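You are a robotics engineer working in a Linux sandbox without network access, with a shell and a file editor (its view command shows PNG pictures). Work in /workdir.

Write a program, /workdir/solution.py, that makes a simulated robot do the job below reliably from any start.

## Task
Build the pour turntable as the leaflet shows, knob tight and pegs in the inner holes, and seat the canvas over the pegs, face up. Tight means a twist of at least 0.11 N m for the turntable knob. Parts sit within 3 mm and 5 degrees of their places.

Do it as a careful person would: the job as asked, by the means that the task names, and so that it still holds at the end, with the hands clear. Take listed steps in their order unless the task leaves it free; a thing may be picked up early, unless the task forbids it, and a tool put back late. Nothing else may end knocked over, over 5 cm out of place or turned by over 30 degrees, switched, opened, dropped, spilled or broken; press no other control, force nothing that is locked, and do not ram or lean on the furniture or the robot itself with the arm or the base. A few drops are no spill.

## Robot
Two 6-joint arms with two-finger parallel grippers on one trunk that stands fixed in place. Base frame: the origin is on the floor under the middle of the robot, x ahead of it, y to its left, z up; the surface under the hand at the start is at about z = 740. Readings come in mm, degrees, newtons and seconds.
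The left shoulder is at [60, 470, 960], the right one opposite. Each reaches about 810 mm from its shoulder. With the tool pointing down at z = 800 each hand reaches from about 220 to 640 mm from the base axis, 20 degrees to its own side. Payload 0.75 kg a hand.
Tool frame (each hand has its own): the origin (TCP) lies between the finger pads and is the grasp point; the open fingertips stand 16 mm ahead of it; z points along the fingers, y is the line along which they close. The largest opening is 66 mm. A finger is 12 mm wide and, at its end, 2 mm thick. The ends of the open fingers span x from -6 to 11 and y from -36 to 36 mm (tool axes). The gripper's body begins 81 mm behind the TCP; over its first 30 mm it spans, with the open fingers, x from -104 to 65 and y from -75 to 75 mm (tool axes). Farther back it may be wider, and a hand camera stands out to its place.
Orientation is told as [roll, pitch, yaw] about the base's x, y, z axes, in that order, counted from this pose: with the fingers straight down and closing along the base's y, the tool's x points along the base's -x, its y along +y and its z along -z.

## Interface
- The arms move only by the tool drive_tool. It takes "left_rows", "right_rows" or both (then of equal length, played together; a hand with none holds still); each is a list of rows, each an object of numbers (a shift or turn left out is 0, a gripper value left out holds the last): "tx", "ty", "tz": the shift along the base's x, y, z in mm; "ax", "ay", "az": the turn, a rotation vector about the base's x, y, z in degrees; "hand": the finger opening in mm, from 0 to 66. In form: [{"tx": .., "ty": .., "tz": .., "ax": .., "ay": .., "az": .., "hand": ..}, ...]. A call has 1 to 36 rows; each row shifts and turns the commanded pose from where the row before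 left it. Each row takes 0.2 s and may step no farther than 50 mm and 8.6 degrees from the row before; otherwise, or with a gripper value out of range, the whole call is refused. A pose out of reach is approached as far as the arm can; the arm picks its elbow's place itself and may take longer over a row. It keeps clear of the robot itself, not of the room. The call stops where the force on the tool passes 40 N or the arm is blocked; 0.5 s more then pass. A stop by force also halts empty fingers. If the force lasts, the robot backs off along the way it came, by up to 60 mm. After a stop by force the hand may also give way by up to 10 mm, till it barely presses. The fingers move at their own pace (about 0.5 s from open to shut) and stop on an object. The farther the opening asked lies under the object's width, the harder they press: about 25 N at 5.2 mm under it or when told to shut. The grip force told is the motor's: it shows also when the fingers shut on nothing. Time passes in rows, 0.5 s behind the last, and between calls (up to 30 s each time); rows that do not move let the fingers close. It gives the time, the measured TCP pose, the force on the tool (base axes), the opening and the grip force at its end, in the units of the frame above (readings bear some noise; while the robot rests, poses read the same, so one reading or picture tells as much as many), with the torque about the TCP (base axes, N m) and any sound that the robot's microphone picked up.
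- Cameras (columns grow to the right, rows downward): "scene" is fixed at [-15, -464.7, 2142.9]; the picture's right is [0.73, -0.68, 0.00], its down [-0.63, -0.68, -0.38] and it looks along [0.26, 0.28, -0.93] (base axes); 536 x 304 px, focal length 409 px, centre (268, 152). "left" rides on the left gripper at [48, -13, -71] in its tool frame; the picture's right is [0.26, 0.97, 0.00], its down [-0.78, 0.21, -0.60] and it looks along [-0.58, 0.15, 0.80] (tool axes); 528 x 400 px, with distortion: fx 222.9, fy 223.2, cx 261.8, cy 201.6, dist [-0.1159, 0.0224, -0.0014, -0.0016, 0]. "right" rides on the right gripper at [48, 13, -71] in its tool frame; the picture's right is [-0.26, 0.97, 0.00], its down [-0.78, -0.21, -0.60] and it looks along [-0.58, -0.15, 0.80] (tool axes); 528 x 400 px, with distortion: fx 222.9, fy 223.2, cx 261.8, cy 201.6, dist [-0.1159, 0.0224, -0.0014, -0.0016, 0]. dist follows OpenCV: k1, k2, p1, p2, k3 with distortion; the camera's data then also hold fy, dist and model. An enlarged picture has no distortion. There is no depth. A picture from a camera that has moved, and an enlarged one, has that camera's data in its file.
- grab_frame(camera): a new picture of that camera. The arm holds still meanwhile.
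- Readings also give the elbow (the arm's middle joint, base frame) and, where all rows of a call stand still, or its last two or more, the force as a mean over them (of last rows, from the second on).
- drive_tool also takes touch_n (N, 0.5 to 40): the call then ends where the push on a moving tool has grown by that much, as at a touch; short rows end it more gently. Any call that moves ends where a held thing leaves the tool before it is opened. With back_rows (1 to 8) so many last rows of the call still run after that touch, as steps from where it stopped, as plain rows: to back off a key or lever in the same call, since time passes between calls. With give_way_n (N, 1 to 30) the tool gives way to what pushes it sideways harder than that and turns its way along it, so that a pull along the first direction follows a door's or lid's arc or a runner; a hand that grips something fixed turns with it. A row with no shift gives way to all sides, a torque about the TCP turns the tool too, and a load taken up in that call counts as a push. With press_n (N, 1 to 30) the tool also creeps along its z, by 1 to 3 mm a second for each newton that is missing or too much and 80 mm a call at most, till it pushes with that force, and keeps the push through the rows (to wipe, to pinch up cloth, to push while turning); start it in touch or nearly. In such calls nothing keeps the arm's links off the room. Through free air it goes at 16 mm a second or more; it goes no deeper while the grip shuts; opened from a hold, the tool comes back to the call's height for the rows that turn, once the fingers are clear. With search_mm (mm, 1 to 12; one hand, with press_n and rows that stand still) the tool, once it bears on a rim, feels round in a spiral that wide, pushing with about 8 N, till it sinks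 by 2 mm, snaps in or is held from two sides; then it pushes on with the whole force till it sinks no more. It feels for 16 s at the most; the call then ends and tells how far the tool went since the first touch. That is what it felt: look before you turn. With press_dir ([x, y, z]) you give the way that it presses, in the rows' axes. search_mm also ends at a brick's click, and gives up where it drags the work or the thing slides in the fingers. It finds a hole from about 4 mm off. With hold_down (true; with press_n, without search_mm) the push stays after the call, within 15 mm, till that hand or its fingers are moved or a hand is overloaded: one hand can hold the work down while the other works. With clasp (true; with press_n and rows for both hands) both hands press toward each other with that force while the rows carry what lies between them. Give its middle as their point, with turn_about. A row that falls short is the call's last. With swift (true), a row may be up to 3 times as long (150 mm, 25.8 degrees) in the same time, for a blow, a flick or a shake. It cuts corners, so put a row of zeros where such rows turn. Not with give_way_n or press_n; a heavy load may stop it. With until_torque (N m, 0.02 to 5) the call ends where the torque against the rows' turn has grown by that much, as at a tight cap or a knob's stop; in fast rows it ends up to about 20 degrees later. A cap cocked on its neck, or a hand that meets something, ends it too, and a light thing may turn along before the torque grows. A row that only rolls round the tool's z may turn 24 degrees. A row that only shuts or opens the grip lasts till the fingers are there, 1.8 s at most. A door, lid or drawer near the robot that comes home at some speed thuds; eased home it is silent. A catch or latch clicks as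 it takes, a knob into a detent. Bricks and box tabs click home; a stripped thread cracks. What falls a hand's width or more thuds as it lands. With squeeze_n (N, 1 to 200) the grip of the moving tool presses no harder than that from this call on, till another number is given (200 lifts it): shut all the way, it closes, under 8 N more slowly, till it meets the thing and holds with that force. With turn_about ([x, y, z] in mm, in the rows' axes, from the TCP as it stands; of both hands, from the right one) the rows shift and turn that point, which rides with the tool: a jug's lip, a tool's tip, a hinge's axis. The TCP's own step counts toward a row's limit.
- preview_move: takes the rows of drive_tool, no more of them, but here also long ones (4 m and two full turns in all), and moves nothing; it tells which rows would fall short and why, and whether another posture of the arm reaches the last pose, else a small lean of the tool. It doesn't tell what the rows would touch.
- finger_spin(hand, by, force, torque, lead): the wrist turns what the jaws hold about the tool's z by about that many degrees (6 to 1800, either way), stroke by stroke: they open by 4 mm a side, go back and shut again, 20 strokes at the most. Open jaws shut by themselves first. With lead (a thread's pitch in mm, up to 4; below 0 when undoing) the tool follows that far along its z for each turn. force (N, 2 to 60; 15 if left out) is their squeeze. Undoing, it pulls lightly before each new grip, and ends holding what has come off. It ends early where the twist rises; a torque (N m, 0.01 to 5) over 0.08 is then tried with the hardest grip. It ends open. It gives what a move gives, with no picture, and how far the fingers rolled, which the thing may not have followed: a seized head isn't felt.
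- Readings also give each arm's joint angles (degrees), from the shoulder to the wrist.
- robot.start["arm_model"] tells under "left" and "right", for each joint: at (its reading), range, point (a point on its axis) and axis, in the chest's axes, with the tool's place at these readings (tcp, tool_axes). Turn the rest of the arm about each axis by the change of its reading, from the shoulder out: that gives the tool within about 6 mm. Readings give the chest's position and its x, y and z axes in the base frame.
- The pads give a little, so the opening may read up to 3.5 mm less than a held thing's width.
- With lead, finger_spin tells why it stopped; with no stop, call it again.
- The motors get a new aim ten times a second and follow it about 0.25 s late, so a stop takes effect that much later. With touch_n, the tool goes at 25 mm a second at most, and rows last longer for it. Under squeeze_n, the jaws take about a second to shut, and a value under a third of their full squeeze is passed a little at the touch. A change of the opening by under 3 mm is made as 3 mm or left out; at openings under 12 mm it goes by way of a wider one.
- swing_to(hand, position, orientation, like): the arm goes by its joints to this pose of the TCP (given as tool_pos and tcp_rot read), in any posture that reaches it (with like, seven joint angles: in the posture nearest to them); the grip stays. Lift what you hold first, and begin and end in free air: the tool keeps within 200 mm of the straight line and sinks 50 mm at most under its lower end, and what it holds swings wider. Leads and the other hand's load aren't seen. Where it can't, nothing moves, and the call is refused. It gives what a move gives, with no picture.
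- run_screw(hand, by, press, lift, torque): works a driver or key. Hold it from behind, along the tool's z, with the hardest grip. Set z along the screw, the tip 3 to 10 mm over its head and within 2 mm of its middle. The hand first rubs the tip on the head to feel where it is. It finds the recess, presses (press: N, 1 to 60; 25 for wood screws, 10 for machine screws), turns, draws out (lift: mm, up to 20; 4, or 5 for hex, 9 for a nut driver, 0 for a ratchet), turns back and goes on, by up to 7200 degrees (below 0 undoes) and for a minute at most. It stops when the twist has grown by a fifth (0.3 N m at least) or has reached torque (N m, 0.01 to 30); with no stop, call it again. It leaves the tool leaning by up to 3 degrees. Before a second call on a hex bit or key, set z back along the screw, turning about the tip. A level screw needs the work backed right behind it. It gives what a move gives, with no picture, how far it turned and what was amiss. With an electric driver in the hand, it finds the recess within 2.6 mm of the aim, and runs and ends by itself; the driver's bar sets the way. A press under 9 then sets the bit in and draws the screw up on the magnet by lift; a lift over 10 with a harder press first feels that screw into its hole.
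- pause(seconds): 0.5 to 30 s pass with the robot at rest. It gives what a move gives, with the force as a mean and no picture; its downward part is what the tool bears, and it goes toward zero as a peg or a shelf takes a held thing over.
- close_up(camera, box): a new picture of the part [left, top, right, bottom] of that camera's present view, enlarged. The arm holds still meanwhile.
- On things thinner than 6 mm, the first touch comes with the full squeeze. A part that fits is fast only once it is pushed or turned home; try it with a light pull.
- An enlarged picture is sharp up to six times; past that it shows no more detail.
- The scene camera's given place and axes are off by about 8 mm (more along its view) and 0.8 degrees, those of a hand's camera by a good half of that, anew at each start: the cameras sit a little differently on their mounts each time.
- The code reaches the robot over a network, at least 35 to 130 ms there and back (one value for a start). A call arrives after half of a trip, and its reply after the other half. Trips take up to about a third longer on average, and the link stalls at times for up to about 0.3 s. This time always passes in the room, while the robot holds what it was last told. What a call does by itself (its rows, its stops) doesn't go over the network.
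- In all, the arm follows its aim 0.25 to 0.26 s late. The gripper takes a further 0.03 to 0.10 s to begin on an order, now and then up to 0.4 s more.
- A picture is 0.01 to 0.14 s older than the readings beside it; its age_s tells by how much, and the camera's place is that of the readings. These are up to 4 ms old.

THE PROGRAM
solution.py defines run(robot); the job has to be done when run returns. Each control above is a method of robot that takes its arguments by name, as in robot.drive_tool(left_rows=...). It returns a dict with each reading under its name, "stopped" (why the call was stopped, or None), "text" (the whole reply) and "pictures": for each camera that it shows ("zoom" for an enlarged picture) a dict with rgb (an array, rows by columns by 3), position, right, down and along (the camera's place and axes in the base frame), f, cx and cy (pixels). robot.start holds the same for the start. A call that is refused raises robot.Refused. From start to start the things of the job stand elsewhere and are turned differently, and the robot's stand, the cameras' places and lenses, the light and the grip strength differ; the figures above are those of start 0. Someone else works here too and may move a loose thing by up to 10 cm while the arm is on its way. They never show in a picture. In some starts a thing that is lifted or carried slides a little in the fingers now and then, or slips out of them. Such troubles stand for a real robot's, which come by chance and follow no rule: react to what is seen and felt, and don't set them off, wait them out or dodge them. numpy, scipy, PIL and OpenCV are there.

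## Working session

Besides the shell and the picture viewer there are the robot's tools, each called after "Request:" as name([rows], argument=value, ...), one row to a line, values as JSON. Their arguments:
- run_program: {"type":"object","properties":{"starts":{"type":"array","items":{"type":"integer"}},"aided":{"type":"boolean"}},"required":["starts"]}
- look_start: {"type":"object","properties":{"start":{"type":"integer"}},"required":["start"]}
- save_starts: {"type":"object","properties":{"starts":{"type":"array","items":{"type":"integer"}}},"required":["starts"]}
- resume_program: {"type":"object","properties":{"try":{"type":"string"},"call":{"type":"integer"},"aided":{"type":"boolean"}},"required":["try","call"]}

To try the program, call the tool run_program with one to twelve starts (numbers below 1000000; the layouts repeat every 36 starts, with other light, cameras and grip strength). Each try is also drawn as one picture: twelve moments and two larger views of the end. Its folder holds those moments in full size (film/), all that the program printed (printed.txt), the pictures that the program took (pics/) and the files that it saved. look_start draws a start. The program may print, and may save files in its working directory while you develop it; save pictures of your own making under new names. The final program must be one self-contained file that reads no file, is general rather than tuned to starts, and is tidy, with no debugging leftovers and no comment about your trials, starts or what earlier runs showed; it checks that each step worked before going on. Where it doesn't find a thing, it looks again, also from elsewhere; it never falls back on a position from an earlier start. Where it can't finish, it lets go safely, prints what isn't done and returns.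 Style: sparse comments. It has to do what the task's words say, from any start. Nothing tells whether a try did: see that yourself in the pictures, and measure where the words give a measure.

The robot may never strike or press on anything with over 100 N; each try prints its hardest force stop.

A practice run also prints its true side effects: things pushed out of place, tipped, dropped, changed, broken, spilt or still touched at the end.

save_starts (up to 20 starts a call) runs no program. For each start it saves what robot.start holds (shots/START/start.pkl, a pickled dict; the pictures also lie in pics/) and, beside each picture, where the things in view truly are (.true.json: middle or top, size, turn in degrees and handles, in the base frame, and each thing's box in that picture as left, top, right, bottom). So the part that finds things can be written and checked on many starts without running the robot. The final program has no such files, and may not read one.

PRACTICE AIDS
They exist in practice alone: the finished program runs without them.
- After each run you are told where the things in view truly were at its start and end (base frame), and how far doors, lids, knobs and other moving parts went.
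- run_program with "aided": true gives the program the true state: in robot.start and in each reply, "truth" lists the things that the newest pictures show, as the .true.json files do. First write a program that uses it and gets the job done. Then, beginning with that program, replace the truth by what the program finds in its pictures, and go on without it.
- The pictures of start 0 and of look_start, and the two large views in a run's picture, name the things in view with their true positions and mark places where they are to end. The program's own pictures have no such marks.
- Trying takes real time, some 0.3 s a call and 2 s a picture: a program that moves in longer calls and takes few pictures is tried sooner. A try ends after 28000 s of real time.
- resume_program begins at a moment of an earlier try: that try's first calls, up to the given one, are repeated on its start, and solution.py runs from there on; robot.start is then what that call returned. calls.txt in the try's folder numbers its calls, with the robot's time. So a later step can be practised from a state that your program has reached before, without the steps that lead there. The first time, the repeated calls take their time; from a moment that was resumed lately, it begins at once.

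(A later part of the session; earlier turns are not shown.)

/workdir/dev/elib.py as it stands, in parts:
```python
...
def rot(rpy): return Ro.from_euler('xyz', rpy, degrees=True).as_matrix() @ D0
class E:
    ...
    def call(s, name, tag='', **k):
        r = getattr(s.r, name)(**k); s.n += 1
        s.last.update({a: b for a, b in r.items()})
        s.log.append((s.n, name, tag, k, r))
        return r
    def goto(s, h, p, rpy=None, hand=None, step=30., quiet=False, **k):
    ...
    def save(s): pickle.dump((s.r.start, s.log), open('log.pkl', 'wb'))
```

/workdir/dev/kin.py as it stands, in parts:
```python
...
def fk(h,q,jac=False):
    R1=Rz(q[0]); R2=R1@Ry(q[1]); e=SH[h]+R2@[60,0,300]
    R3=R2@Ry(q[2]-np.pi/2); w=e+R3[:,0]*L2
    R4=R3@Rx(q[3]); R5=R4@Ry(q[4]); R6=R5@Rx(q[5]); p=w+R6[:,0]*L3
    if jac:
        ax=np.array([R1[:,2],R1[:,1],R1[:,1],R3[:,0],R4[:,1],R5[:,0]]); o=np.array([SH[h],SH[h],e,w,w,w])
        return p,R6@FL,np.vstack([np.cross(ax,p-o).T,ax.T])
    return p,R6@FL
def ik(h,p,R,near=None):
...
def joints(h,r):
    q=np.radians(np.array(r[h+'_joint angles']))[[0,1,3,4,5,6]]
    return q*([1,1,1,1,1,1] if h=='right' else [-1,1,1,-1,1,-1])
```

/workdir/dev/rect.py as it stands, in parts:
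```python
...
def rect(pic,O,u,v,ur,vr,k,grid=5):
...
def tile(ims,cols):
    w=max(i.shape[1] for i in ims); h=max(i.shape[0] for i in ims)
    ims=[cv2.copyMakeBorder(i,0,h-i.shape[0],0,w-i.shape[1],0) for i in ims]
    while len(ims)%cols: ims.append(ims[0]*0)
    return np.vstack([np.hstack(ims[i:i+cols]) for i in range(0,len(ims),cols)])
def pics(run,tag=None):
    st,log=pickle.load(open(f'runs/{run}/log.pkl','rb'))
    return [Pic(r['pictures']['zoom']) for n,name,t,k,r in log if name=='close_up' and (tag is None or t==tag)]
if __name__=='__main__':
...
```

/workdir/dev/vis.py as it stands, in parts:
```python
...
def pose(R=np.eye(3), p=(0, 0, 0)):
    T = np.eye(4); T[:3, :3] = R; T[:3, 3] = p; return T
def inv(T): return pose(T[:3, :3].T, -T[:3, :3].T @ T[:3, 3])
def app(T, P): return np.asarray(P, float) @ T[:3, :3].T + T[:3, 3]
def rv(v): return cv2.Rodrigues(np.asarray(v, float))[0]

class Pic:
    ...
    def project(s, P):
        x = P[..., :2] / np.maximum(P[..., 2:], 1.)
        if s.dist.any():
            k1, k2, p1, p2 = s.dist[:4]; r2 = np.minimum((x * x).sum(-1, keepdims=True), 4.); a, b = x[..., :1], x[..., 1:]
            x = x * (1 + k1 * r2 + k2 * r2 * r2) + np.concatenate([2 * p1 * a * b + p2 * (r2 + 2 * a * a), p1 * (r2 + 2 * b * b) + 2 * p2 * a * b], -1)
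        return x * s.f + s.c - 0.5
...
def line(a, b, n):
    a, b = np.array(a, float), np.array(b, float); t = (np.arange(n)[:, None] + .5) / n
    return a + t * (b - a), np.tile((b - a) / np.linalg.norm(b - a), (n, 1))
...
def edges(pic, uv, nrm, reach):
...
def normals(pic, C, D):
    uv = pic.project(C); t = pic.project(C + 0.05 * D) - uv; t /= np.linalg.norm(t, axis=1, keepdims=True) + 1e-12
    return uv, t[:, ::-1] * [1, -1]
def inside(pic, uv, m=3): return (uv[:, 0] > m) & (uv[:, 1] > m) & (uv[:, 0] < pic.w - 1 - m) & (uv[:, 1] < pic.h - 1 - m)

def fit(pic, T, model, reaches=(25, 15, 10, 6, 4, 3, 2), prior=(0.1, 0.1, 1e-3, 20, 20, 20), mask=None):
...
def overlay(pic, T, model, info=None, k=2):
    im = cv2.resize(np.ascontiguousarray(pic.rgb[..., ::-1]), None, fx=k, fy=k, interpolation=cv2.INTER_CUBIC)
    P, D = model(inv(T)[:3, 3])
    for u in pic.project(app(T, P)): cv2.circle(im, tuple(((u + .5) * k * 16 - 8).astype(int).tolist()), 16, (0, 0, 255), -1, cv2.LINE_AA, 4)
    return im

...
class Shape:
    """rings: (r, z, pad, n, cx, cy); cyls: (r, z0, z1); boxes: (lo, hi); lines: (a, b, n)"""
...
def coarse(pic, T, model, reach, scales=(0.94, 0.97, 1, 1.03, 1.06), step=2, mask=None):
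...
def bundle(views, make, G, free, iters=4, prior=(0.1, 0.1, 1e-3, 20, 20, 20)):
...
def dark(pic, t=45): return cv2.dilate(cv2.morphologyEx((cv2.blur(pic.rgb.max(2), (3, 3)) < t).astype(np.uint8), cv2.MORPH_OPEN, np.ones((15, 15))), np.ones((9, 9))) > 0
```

View /workdir/view/a.png

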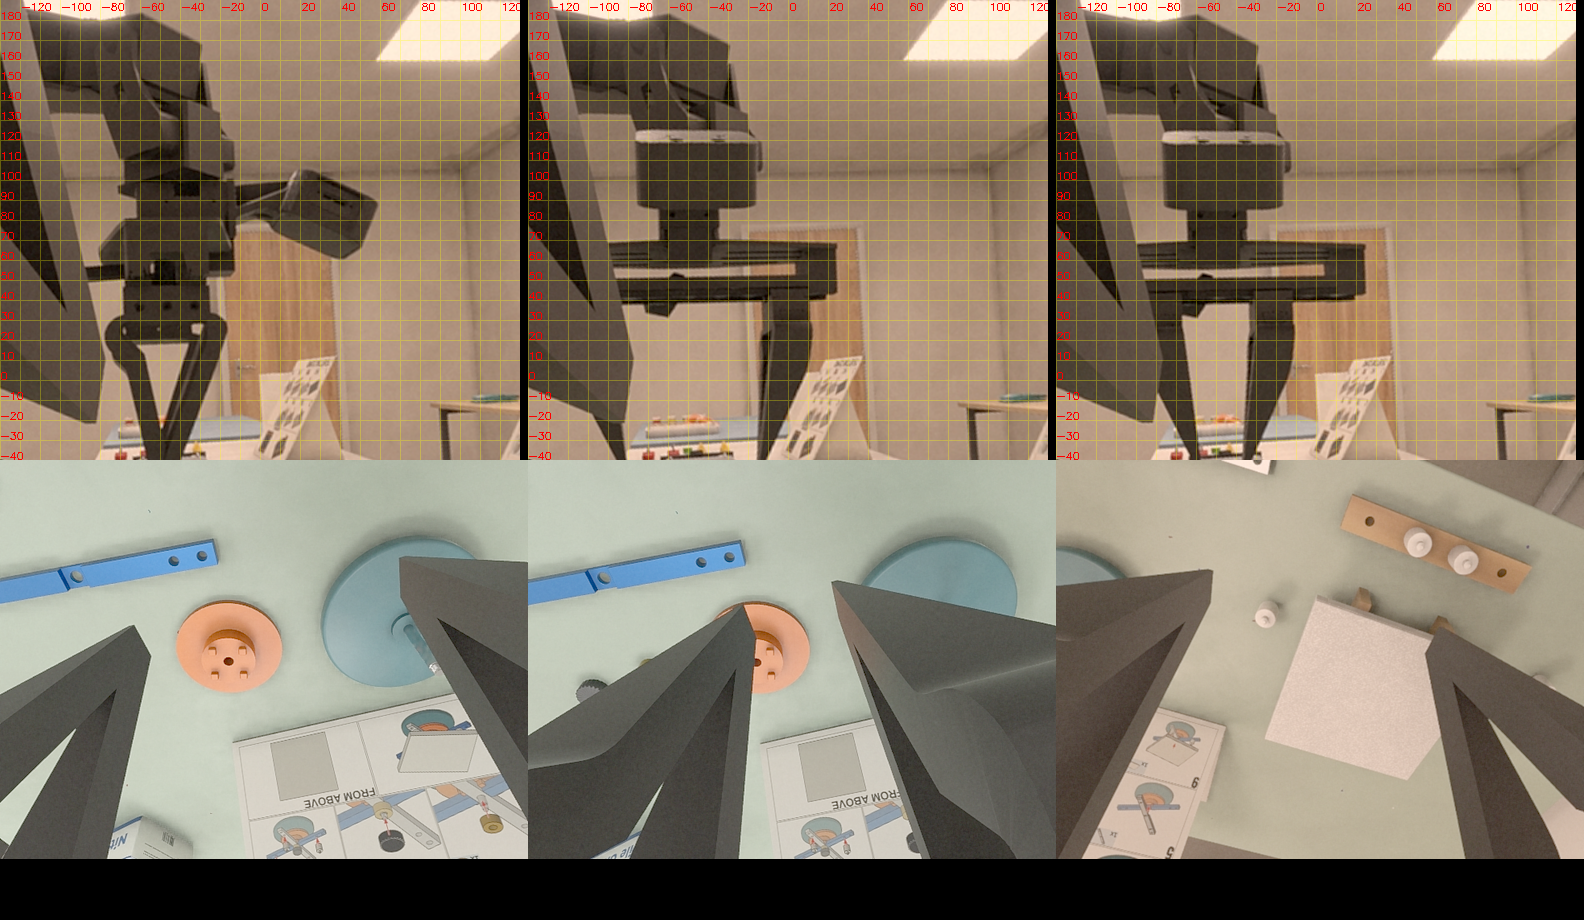

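```bash
cd /workdir; cat > dev/v4.py <<'EOF'
import sys; sys.path.insert(0,'dev')
from rect import *
p=pics('008_start0','grip')
for q in p:
    d=np.array([380-1.3,-122,944+50])-q.T[:3,3]; s=np.array([380-46,-122,950+12])-q.T[:3,3]
    R=Ro.align_vectors([d/np.linalg.norm(d)],[s/np.linalg.norm(s)])[0].as_matrix(); q.T[:3,:3]=R@q.T[:3,:3]
ims=[rect(q,[378.7,-122,944],[1,0,0],[0,0,1],(-75,115),(-30,170),2.7,10) for q in p]
cv2.imwrite('view/a.png',tile(ims,3))
EOF
python3 dev/v4.py
```

```text
(no output)
```

View /workdir/view/a.png

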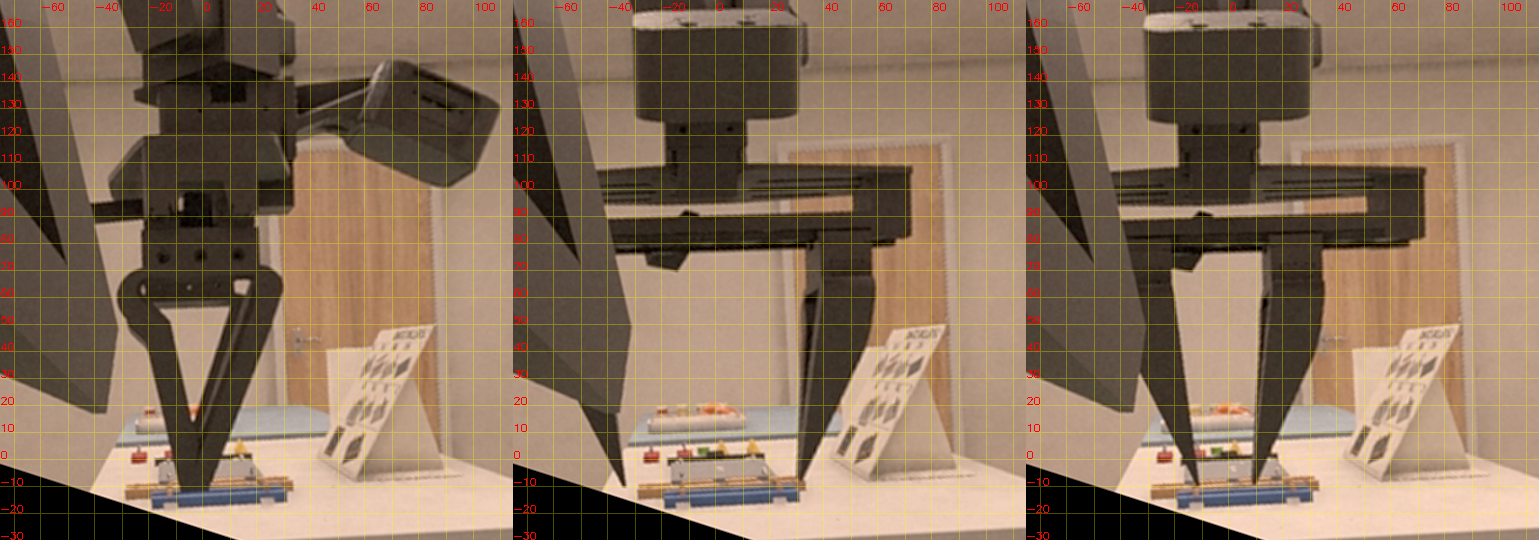

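```bash
cd /workdir
cat > dev/v5.py <<'EOF'
import sys; sys.path.insert(0,'dev')
from rect import *
from scipy.optimize import least_squares
def mount(h):
    s=1 if h=='right' else -1
    U,_,V=np.linalg.svd(np.array([[-.256*s,.967,0],[-.776,-.2055*s,-.597],[-.5765,-.1528*s,.8028]]).T); return pose(U@V,(48,12.7*s,-70.8))
# per finger: far tip x, near tip x, far edge slope x,y ; outer edge: t, slope x,y
g0=np.array([-3,9,-.33,.04,2,.3,.28,0]*2,float)
def flines(g,w,h):
    L=[]
    for s,(xa,xb,fx,fy,t,ox,oy,dy) in zip((-1,1),g.reshape(2,8)):
        y=w/2+dy
        L+=[line((xa+1,s*y,16),(xb-1,s*y,16),6),line((xa+fx*2,s*(y+fy*2),14),(xa+fx*30,s*(y+fy*30),-14),14),line((xb+ox*2,s*(y+t+oy*2),14),(xb+ox*25,s*(y+t+oy*25),-9),14)]
    return np.vstack([l[0] for l in L]),np.vstack([l[1] for l in L])
views=[]; cams=[]
for s in (0,1,2,3,5,7):
    st,log=pickle.load(open(f'runs/008_start{s}/log.pkl','rb'))
    for h in ('right','left'):
        for n,name,tag,k,r in log:
            if name!='close_up': last=r; continue
            if tag=='f'+h:
                pic=Pic(r['pictures']['zoom']); pic.img=cv2.GaussianBlur(np.minimum(pic.img,9.),(0,0),.3)
                views.append(dict(pic=pic,w=last[h+'_width'],h=h,c=len(cams)))
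        cams.append(h)
X=np.zeros((len(cams),6)); g=g0.copy()
Tc=lambda c,X: inv(mount(cams[c])@pose(rv(X[c,:3]),X[c,3:]))
for c,h in enumerate(cams):
    v=views[4*c]; T,sc=coarse(v['pic'],Tc(c,X),lambda e:flines(g,v['w'],h),50,scales=np.arange(.88,1.13,.02)); X[c,3:]=(inv(mount(h))@inv(T))[:3,3]
for reach in (14,10,8,6,4,3,2):
    for v in views:
        P,D=flines(g,v['w'],v['h']); T=Tc(v['c'],X); uv,n=normals(v['pic'],app(T,P),D@T[:3,:3].T); off,gg=edges(v['pic'],uv,n,reach)
        v.update(t=uv+off[:,None]*n,n=n,wt=np.clip(gg/.4,0,1)*inside(v['pic'],uv))
    def res(x):
        g=x[:16]; X=x[16:].reshape(-1,6)
        r=[((v['pic'].project(app(Tc(v['c'],X),flines(g,v['w'],v['h'])[0]))-v['t'])*v['n']).sum(1)*v['wt'] for v in views]
        r=np.concatenate(r); r=r/np.sqrt(np.sqrt(1+(r/(reach/6))**2))
        return np.r_[r,(X/[.008,.008,.008,4,4,4]).ravel(),(g-g0)/np.tile([5,5,1,1,2,1,1,1],2)]
    s=least_squares(res,np.r_[g,X.ravel()],max_nfev=4); g=s.x[:16]; X=s.x[16:].reshape(-1,6)
print(g.reshape(2,8).round(3).tolist(),np.median(np.abs(s.fun))); print(np.c_[np.degrees(X[:,:3]),X[:,3:]])
cv2.imwrite('view/a.png',tile([overlay(views[i]['pic'],Tc(views[i]['c'],X),lambda e:flines(g,views[i]['w'],''),k=1)[60:300] for i in (0,3,12,15,17,22)],3))
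EOF
time python3 dev/v5.py
```

```text
[[-0.538, 9.128, -0.345, 0.094, 1.732, 0.206, 0.432, 0.115], [-0.296, 9.688, -0.346, 0.093, 0.756, 0.196, 0.454, 0.321]] 0.1550059427916785
[[  0.06  -0.26   0.19  -0.53  -0.47   6.55]
 [ -0.2   -0.21  -0.31  -1.2    0.2   -7.41]
 [ -0.33   0.29   0.31  -4.     0.87   7.75]
 [  0.15   0.3   -0.35  -0.35   2.05   0.63]
 [  0.3   -0.19  -0.03  -2.    -4.55  -5.09]
 [  0.16  -0.02  -0.58   1.16  -3.19 -11.53]
 [ -0.09   0.28  -0.07   0.73   2.1    2.13]
 [ -0.2   -0.24  -0.24  -2.77   0.37   4.91]
 [  0.14   0.29  -0.14   0.82   3.42   7.86]
 [ -0.33   0.47   0.34   4.15   2.98   3.5 ]
 [  0.29   0.2   -0.02   0.73  -0.78   0.16]
 [  0.46   0.28  -0.61   4.51  -0.87  -1.38]]
real	0m15.114s
user	0m17.590s
sys	0m0.292s
```

View /workdir/view/a.png

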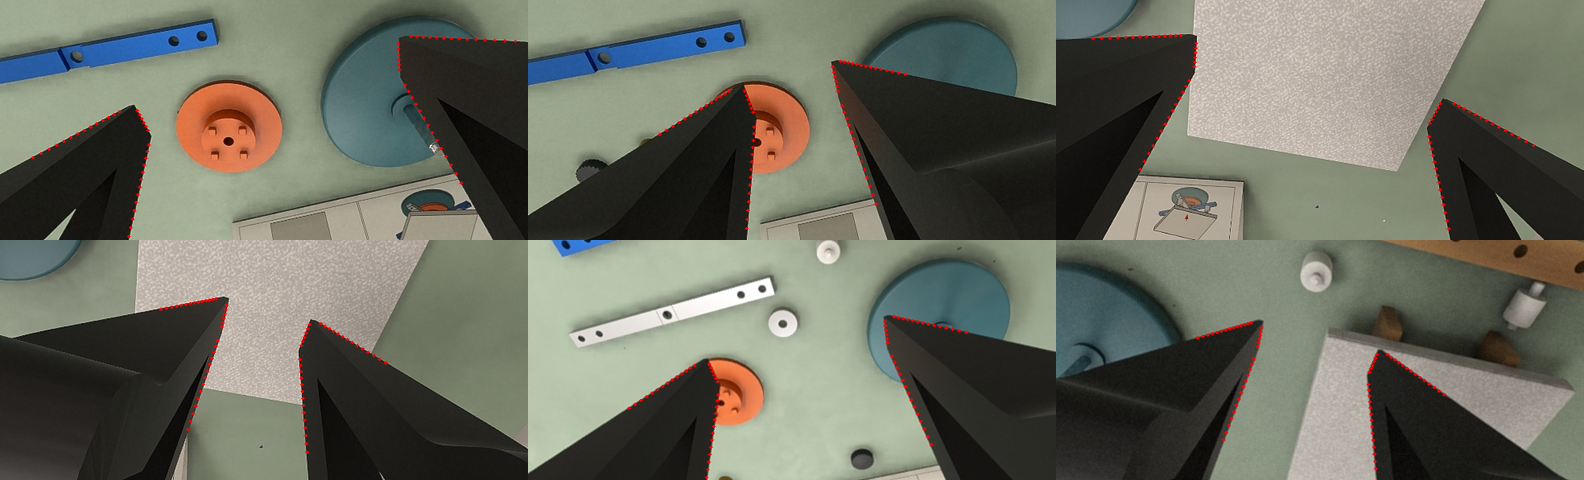

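```bash
cd /workdir
cat > dev/v6.py <<'EOF'
import sys; sys.path.insert(0,'dev')
from rect import *
def armshape(G,blue):
    n=G['n']; zc=6 if blue else 12; W=10
    lines=[]
    for s in (-1,1):
        for t in (-1,1):
            lines+=[((s*n,t*W,12),(s*130,t*W,12),24),((s*n,t*W,0),(s*130,t*W,0),8)]
        lines+=[((s*130,-W,12),(s*130,W,12),6),((s*n,-W,12),(s*n,W,12),8),((-n,s*W,zc),(n,s*W,zc),6)]
    return Shape(rings=[(G['rc'],zc,0,24)]+[(G['rh'],12,0,16,s*G[k],0) for s in (-1,1) for k in ('h1','h2')],lines=lines,
      boxes=[((n,-W,0),(130,W,12)),((-130,-W,0),(-n,W,12)),((-n-1,-W,zc-6),(n+1,W,zc))])
def hub(G):
    a,b=G['la'],G['lb']; lines=[]; boxes=[]
    for s in (-1,1):
        for t in (-1,1):
            c=[(s*a,t*a),(s*b,t*a),(s*b,t*b),(s*a,t*b)]
            lines+=[((*c[i],G['zl']),(*c[i-1],G['zl']),3) for i in range(4)]
            boxes.append(((min(s*a,s*b),min(t*a,t*b),20),(max(s*a,s*b),max(t*a,t*b),G['zl'])))
    return Shape(rings=[(55,G['zf'],0,80),(55,0,0,60),(G['rb'],G['zb'],0,50),(G['rb'],G['zf'],0,30),(G['rc'],G['zb'],0,24)],sides=[(G['rb'],12,24,4),(55,1,7,2)],cyls=[(55,0,G['zf']),(G['rb'],0,G['zb'])],lines=lines,boxes=boxes)
def peg(G):
    return Shape(rings=[(G['r']-.8,G['z1']-.8,.8,40),(G['r'],G['z0'],0,40),(G['rp'],G['z2'],0,16),(G['rp'],G['z1'],0,16),(G['rs'],1,0,12)],sides=[(G['r'],13,31,8),(G['rp'],35,39,3),(G['rs'],2,9,4)],cyls=[(G['r']-.2,G['z0'],G['z1']),(G['rp'],30,G['z2']),(G['rs'],0,12),(2,39,42)])
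def go(name,mk,G,free,items,reach=120):
    views=[]
    for pic,p,yaw in items:
        mask=dark(pic,35); best=None
        for dy in (-6,-3,0,3,6):
            T,sc=coarse(pic,inv(pic.T)@pose(rv([0,0,np.radians(yaw+dy)]),p),mk(G),reach,scales=np.arange(.88,1.15,.02),mask=mask)
            if best is None or sc>best[0]: best=(sc,T)
        T,info=fit(pic,best[1],mk(G),(10,6,4,3),mask=mask,prior=(.05,.05,.05,20,20,20)); views.append(dict(pic=pic,mask=mask,T=T))
    G=bundle(views,mk,G,free,6,prior=(.02,.02,.02,20,20,20))
    return [overlay(v['pic'],v['T'],mk(G),k=1) for v in views]
a=pics('007_start0'); b=pics('004_start0'); ims=[]
G=dict(n=10.4,rc=5.5,rh=4.3,h1=95.,h2=120.)
ims+=go('blue',lambda G:armshape(G,1),G,list(G),[(a[9],(374,-481,740),-96),(b[3],(374,-481,740),-96)],60)[:1]
ims+=go('silver',lambda G:armshape(G,0),G,list(G),[(a[10],(279,-153,740),94),(b[7],(279,-153,740),94)],60)[:1]
G=dict(zf=9.,rb=28.,zb=27.,rc=5.5,la=11.,lb=19.,zl=33.)
ims+=go('hub',hub,G,['zf','rb','zb','rc','la','lb'],[(b[6],(489,-374,740),75),(a[3],(489,-374,740),75),(pics('008_start0','fright')[0],(489,-374,740),75)])[:2]
G=dict(r=11.5,z0=10.,z1=34.,z2=40.,rp=4.,rs=4.)
ims+=go('peg',peg,G,['z0','z1','z2','rp','rs'],[(a[11],(390,360,740),0),(a[14],(285,185,745),0)],200)
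cv2.imwrite('view/a.png',tile(ims,3))
EOF
time python3 dev/v6.py
```

```text
{'n': 10.69, 'rc': 5.95, 'rh': 4.53, 'h1': 92.62, 'h2': 118.05} med [0.14 0.27]
{'n': 10.37, 'rc': 6.02, 'rh': 4.44, 'h1': 93.0, 'h2': 118.54} med [0.29 0.06]
{'zf': 9.01, 'rb': 26.99, 'zb': 26.98, 'rc': 5.37, 'la': 11.58, 'lb': 18.2} med [0.14 0.17 0.17]
{'z0': 10.44, 'z1': 34.43, 'z2': 40.91, 'rp': 3.98, 'rs': 4.27} med [0.26 0.8 ]
real	0m3.910s
user	0m3.370s
sys	0m0.592s
```

View /workdir/view/a.png

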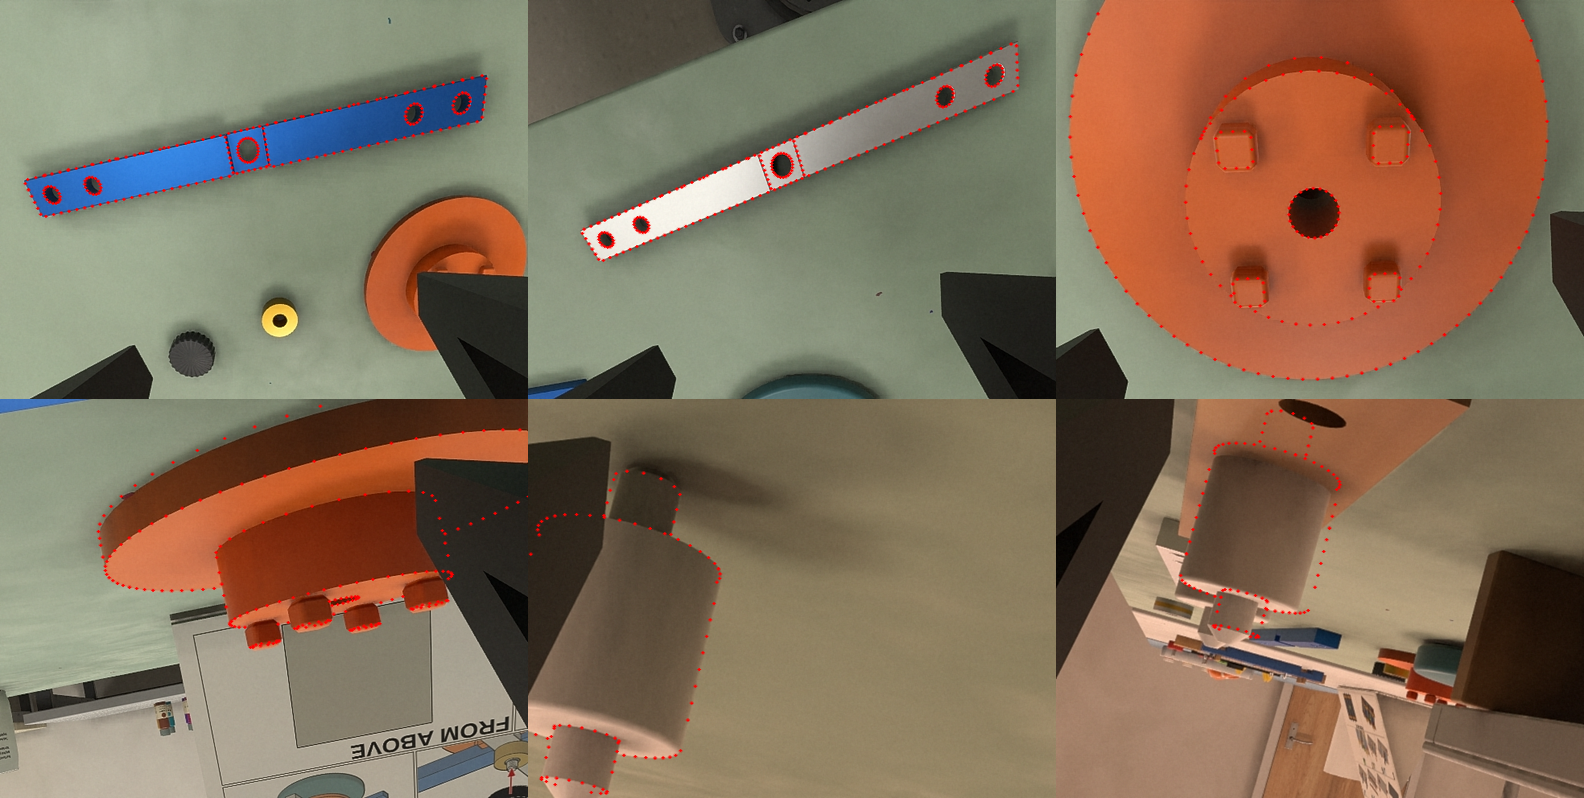

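```bash
cd /workdir
cat > dev/e5.py <<'EOF'
def gq(e,h,q,**k):
    p,R=fk(h,q); return e.goto(h,p,R,quiet=True,**k)
def rq(e,h): return ik(h,*e.pose(h),joints(h,e.last))
def run(robot):
    e = E(robot); h='right'; o=[]
    p=np.array([420,-80,900.])
    r=e.call('swing_to',hand=h,position=list(p),orientation=[0,0,0]); e.cmd[h]=(p,rot([0,0,0]))
    q=ik(h,p,rot([0,0,0]))
    for j in (0,1,2,4):
        q[j]+=np.radians(2); gq(e,h,q); a=[]
        for i in range(24):
            q[j]+=np.radians(.1); gq(e,h,q); a.append(np.degrees(q-rq(e,h))[j])
        b=[]
        for i in range(4): e.call('pause',seconds=1); b.append(np.degrees(q-rq(e,h))[j])
        print(j,np.array(a),np.array(b))
        q[j]-=np.radians(4.4); gq(e,h,q)
    for i in range(6):
        e.goto(h,p+[0,0,40],rot([0,0,0]),quiet=True); u=np.degrees(ik(h,*e.cmd[h])-rq(e,h)); e.goto(h,p,quiet=True,step=(20 if i<3 else 4)); print(u,np.degrees(ik(h,*e.cmd[h])-rq(e,h)),e.pose(h)[0]-p)
    p=np.array([400,-330,800.]); e.goto(h,[400,-330,900],hand=0,quiet=True); e.goto(h,p,quiet=True)
    for i in range(14):
        e.goto(h,p-[0,0,8*i+8],quiet=True); e.call('pause',seconds=.5); qq=rq(e,h); F=np.array(e.last['right_mean force'])
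        print(e.pose(h)[0],np.degrees(ik(h,*e.cmd[h])-qq),F,e.last['right_ft_torque'],(fk(h,qq,True)[2][2]/1000)[[1,2,4]])
        if F[2]>25: break
    e.goto(h,p+[0,0,60])
    e.save()
EOF
cat dev/elib.py dev/kin.py dev/e5.py > solution.py
```

```text
(no output)
```

Request:
run_program(starts=[0], aided=true)

```text
start 0: the program ran to its end; ended at 149 s after 150 calls; force stops 1, the hardest at 42 N; side effects: none; picture: runs/009_start0/film.png
truly, at the start (base frame, mm): turntable base middle [501.0, -198.0, 790.0], turned 95.0 degrees; thrust bearing middle [273.0, -528.0, 746.0], turned 94.0 degrees; turntable hub middle [489.0, -374.0, 756.0], turned 75.0 degrees; blue turntable arm middle [374.0, -481.0, 746.0], turned -96.0 degrees; silver turntable arm middle [279.0, -153.0, 746.0], turned 94.0 degrees; brass collar middle [480.0, -493.0, 746.0], turned 42.0 degrees; canvas peg middle [390.0, 360.0, 762.0], turned -59.0 degrees; canvas peg middle [285.0, 185.0, 767.0], turned -90.0 degrees; canvas peg middle [285.0, 135.0, 767.0], turned -90.0 degrees; canvas peg middle [415.0, 15.0, 762.0], turned 83.0 degrees; class canvas middle [465.0, 160.0, 793.0], turned -90.0 degrees; turntable knob middle [490.0, -566.0, 747.0], turned 80.0 degrees; turntable leaflet middle [719.0, -207.0, 873.0], turned -90.0 degrees
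truly, at the end (base frame, mm): turntable base middle [501.0, -198.0, 790.0], turned 95.0 degrees; thrust bearing middle [273.0, -528.0, 746.0], turned 94.0 degrees; turntable hub middle [489.0, -374.0, 756.0], turned 75.0 degrees; blue turntable arm middle [374.0, -481.0, 746.0], turned -96.0 degrees; silver turntable arm middle [279.0, -153.0, 746.0], turned 94.0 degrees; brass collar middle [480.0, -493.0, 746.0], turned 42.0 degrees; canvas peg middle [390.0, 360.0, 762.0], turned -59.0 degrees; canvas peg middle [285.0, 185.0, 767.0], turned -90.0 degrees; canvas peg middle [285.0, 135.0, 767.0], turned -90.0 degrees; canvas peg middle [415.0, 15.0, 762.0], turned 83.0 degrees; class canvas middle [465.0, 160.0, 793.0], turned -90.0 degrees; turntable knob middle [490.0, -566.0, 747.0], turned 80.0 degrees; turntable leaflet middle [719.0, -207.0, 873.0], turned -90.0 degrees
0 [0.04 0.02 0.03 0.1  0.13 0.13 0.13 0.12 0.12 0.15 0.13 0.13 0.15 0.15 0.06 0.06 0.05 0.02 0.02 0.12 0.09 0.08 0.09 0.06] [0.07 0.06 0.07 0.06]
1 [-0.43 -0.5  -0.38 -0.47 -0.43 -0.29 -0.16 -0.19 -0.41 -0.31 -0.22 -0.23 -0.28 -0.17 -0.16 -0.17 -0.62 -0.54 -0.44 -0.36 -0.3  -0.23 -0.37 -0.34] [-0.32 -0.38 -0.37 -0.43]
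2 [ 0.14  0.16  0.21  0.27  0.26  0.16  0.02  0.13 -0.08  0.07  0.15  0.14  0.26  0.38  0.47  0.43  0.49  0.42  0.47  0.55  0.53  0.49  0.2   0.3 ] [0.25 0.23 0.21 0.21]
4 [-0.22 -0.16  0.01  0.09  0.19  0.31 -0.35 -0.29 -0.09 -0.06  0.07 -0.24 -0.07  0.11  0.18  0.29 -0.15 -0.06  0.04  0.18 -0.06  0.01  0.11  0.23] [0.23 0.24 0.24 0.27]
[ 0.21 -3.08 -0.49 -0.27  0.32  0.09] [ 0.2  -1.78  0.67 -0.28 -0.5   0.16] [  0.1  -1.2 -13.1]
[ 0.21 -3.08 -0.29 -0.27  0.13  0.09] [ 0.2  -1.65  0.52 -0.35 -0.41  0.18] [ -0.2  -1.2 -12.6]
[ 0.24 -2.95 -0.83 -0.27  0.53  0.11] [ 0.21 -1.52  0.36 -0.27 -0.32  0.17] [ -0.1  -1.6 -12.2]
[ 0.23 -2.9  -0.74 -0.27  0.4   0.11] [ 0.2  -1.48  0.24 -0.27 -0.23  0.16] [ -0.3  -1.7 -12.5]
[ 0.23 -2.87 -0.51 -0.26  0.27  0.1 ] [ 0.2  -1.53  0.75 -0.27 -0.56  0.16] [  0.5  -0.9 -10.3]
[ 0.24 -2.75 -0.48 -0.26  0.27  0.1 ] [ 0.22 -1.45  0.64 -0.27 -0.53  0.18] [  0.4  -1.2 -10.1]
[ 401.1 -330.2  791.3] [ 0.23 -0.37  0.49 -0.36 -0.45  0.49] [1.   0.29 2.7 ] [-0.1, 0.14, 0.04] [-0.37 -0.2   0.  ]
[ 401.5 -329.8  783.4] [ 0.17 -0.38  0.54 -0.31 -0.4   0.41] [0.94 0.41 2.62] [-0.11, 0.11, 0.07] [-0.37 -0.19  0.  ]
[ 401.6 -330.1  774.9] [ 0.24 -0.48  0.61 -0.38 -0.46  0.54] [ 0.42 -0.1   2.48] [-0.13, 0.15, -0.01] [-0.37 -0.19  0.  ]
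[ 401.1 -330.1  767.1] [ 0.18 -0.45  0.61 -0.3  -0.63  0.42] [-0.12  0.48  2.64] [-0.1, 0.15, 0.0] [-0.37 -0.18  0.  ]
[ 401.2 -330.1  759.2] [ 0.22 -0.38  0.53 -0.4  -0.48  0.54] [0.71 0.14 2.6 ] [-0.09, 0.12, 0.04] [-0.37 -0.18  0.  ]
[ 401.5 -330.2  755.4] [ 0.23  0.29  0.5  -0.35 -1.03  0.51] [-3.34 -1.99 17.35] [-0.13, 0.36, 0.06] [-0.37 -0.18  0.  ]
[ 402.1 -328.8  755.5] [ 0.1   1.6   0.4  -0.47 -1.89  0.48] [-12.85  -6.37  37.38] [0.01, -0.02, -0.06] [-0.37 -0.18 -0.  ]
150 right cmd [ 400. -330.  860.] err [-1.  -0.6  0.3] rerr [-0.3  1.5  0. ] F [-1.0, -0.2, -4.8] w 0.0 None t 149.1
```

```bash
cd /workdir; head -n 10 runs/009_start0/printed.txt
```

```text
0 [0.04 0.02 0.03 0.1  0.13 0.13 0.13 0.12 0.12 0.15 0.13 0.13 0.15 0.15 0.06 0.06 0.05 0.02 0.02 0.12 0.09 0.08 0.09 0.06] [0.07 0.06 0.07 0.06]
1 [-0.43 -0.5  -0.38 -0.47 -0.43 -0.29 -0.16 -0.19 -0.41 -0.31 -0.22 -0.23 -0.28 -0.17 -0.16 -0.17 -0.62 -0.54 -0.44 -0.36 -0.3  -0.23 -0.37 -0.34] [-0.32 -0.38 -0.37 -0.43]
2 [ 0.14  0.16  0.21  0.27  0.26  0.16  0.02  0.13 -0.08  0.07  0.15  0.14  0.26  0.38  0.47  0.43  0.49  0.42  0.47  0.55  0.53  0.49  0.2   0.3 ] [0.25 0.23 0.21 0.21]
4 [-0.22 -0.16  0.01  0.09  0.19  0.31 -0.35 -0.29 -0.09 -0.06  0.07 -0.24 -0.07  0.11  0.18  0.29 -0.15 -0.06  0.04  0.18 -0.06  0.01  0.11  0.23] [0.23 0.24 0.24 0.27]
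[ 0.21 -3.08 -0.49 -0.27  0.32  0.09] [ 0.2  -1.78  0.67 -0.28 -0.5   0.16] [  0.1  -1.2 -13.1]
[ 0.21 -3.08 -0.29 -0.27  0.13  0.09] [ 0.2  -1.65  0.52 -0.35 -0.41  0.18] [ -0.2  -1.2 -12.6]
[ 0.24 -2.95 -0.83 -0.27  0.53  0.11] [ 0.21 -1.52  0.36 -0.27 -0.32  0.17] [ -0.1  -1.6 -12.2]
[ 0.23 -2.9  -0.74 -0.27  0.4   0.11] [ 0.2  -1.48  0.24 -0.27 -0.23  0.16] [ -0.3  -1.7 -12.5]
[ 0.23 -2.87 -0.51 -0.26  0.27  0.1 ] [ 0.2  -1.53  0.75 -0.27 -0.56  0.16] [  0.5  -0.9 -10.3]
[ 0.24 -2.75 -0.48 -0.26  0.27  0.1 ] [ 0.22 -1.45  0.64 -0.27 -0.53  0.18] [  0.4  -1.2 -10.1]
```

```bash
cd /workdir; ls; ls dev runs view | head -150; wc -l dev/*.py
```

```text
dev
pics
runs
shots
solution.py
start0
view
dev:
Gbase.pkl
c1.py
e1.py
e2.py
e3.py
e4.py
e5.py
elib.py
k1.py
k2.py
k3.py
kin.py
layout.py
mont.py
obs0.pkl
rect.py
v1.py
v2.py
v3.py
v4.py
v5.py
v6.py
vis.py

runs:
002_start1
003_start0
004_start0
006_start0
007_start0
007_start2
008_start0
008_start1
008_start2
008_start3
008_start5
008_start7
009_start0

view:
a.png
b.png
   30 dev/c1.py
   26 dev/e1.py
   33 dev/e2.py
   34 dev/e3.py
   17 dev/e4.py
   25 dev/e5.py
   42 dev/elib.py
   22 dev/k1.py
   15 dev/k2.py
   17 dev/k3.py
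   32 dev/kin.py
   27 dev/layout.py
   17 dev/mont.py
   31 dev/rect.py
   23 dev/v1.py
   35 dev/v2.py
    9 dev/v3.py
    8 dev/v4.py
   40 dev/v5.py
   40 dev/v6.py
  153 dev/vis.py
  676 total
```

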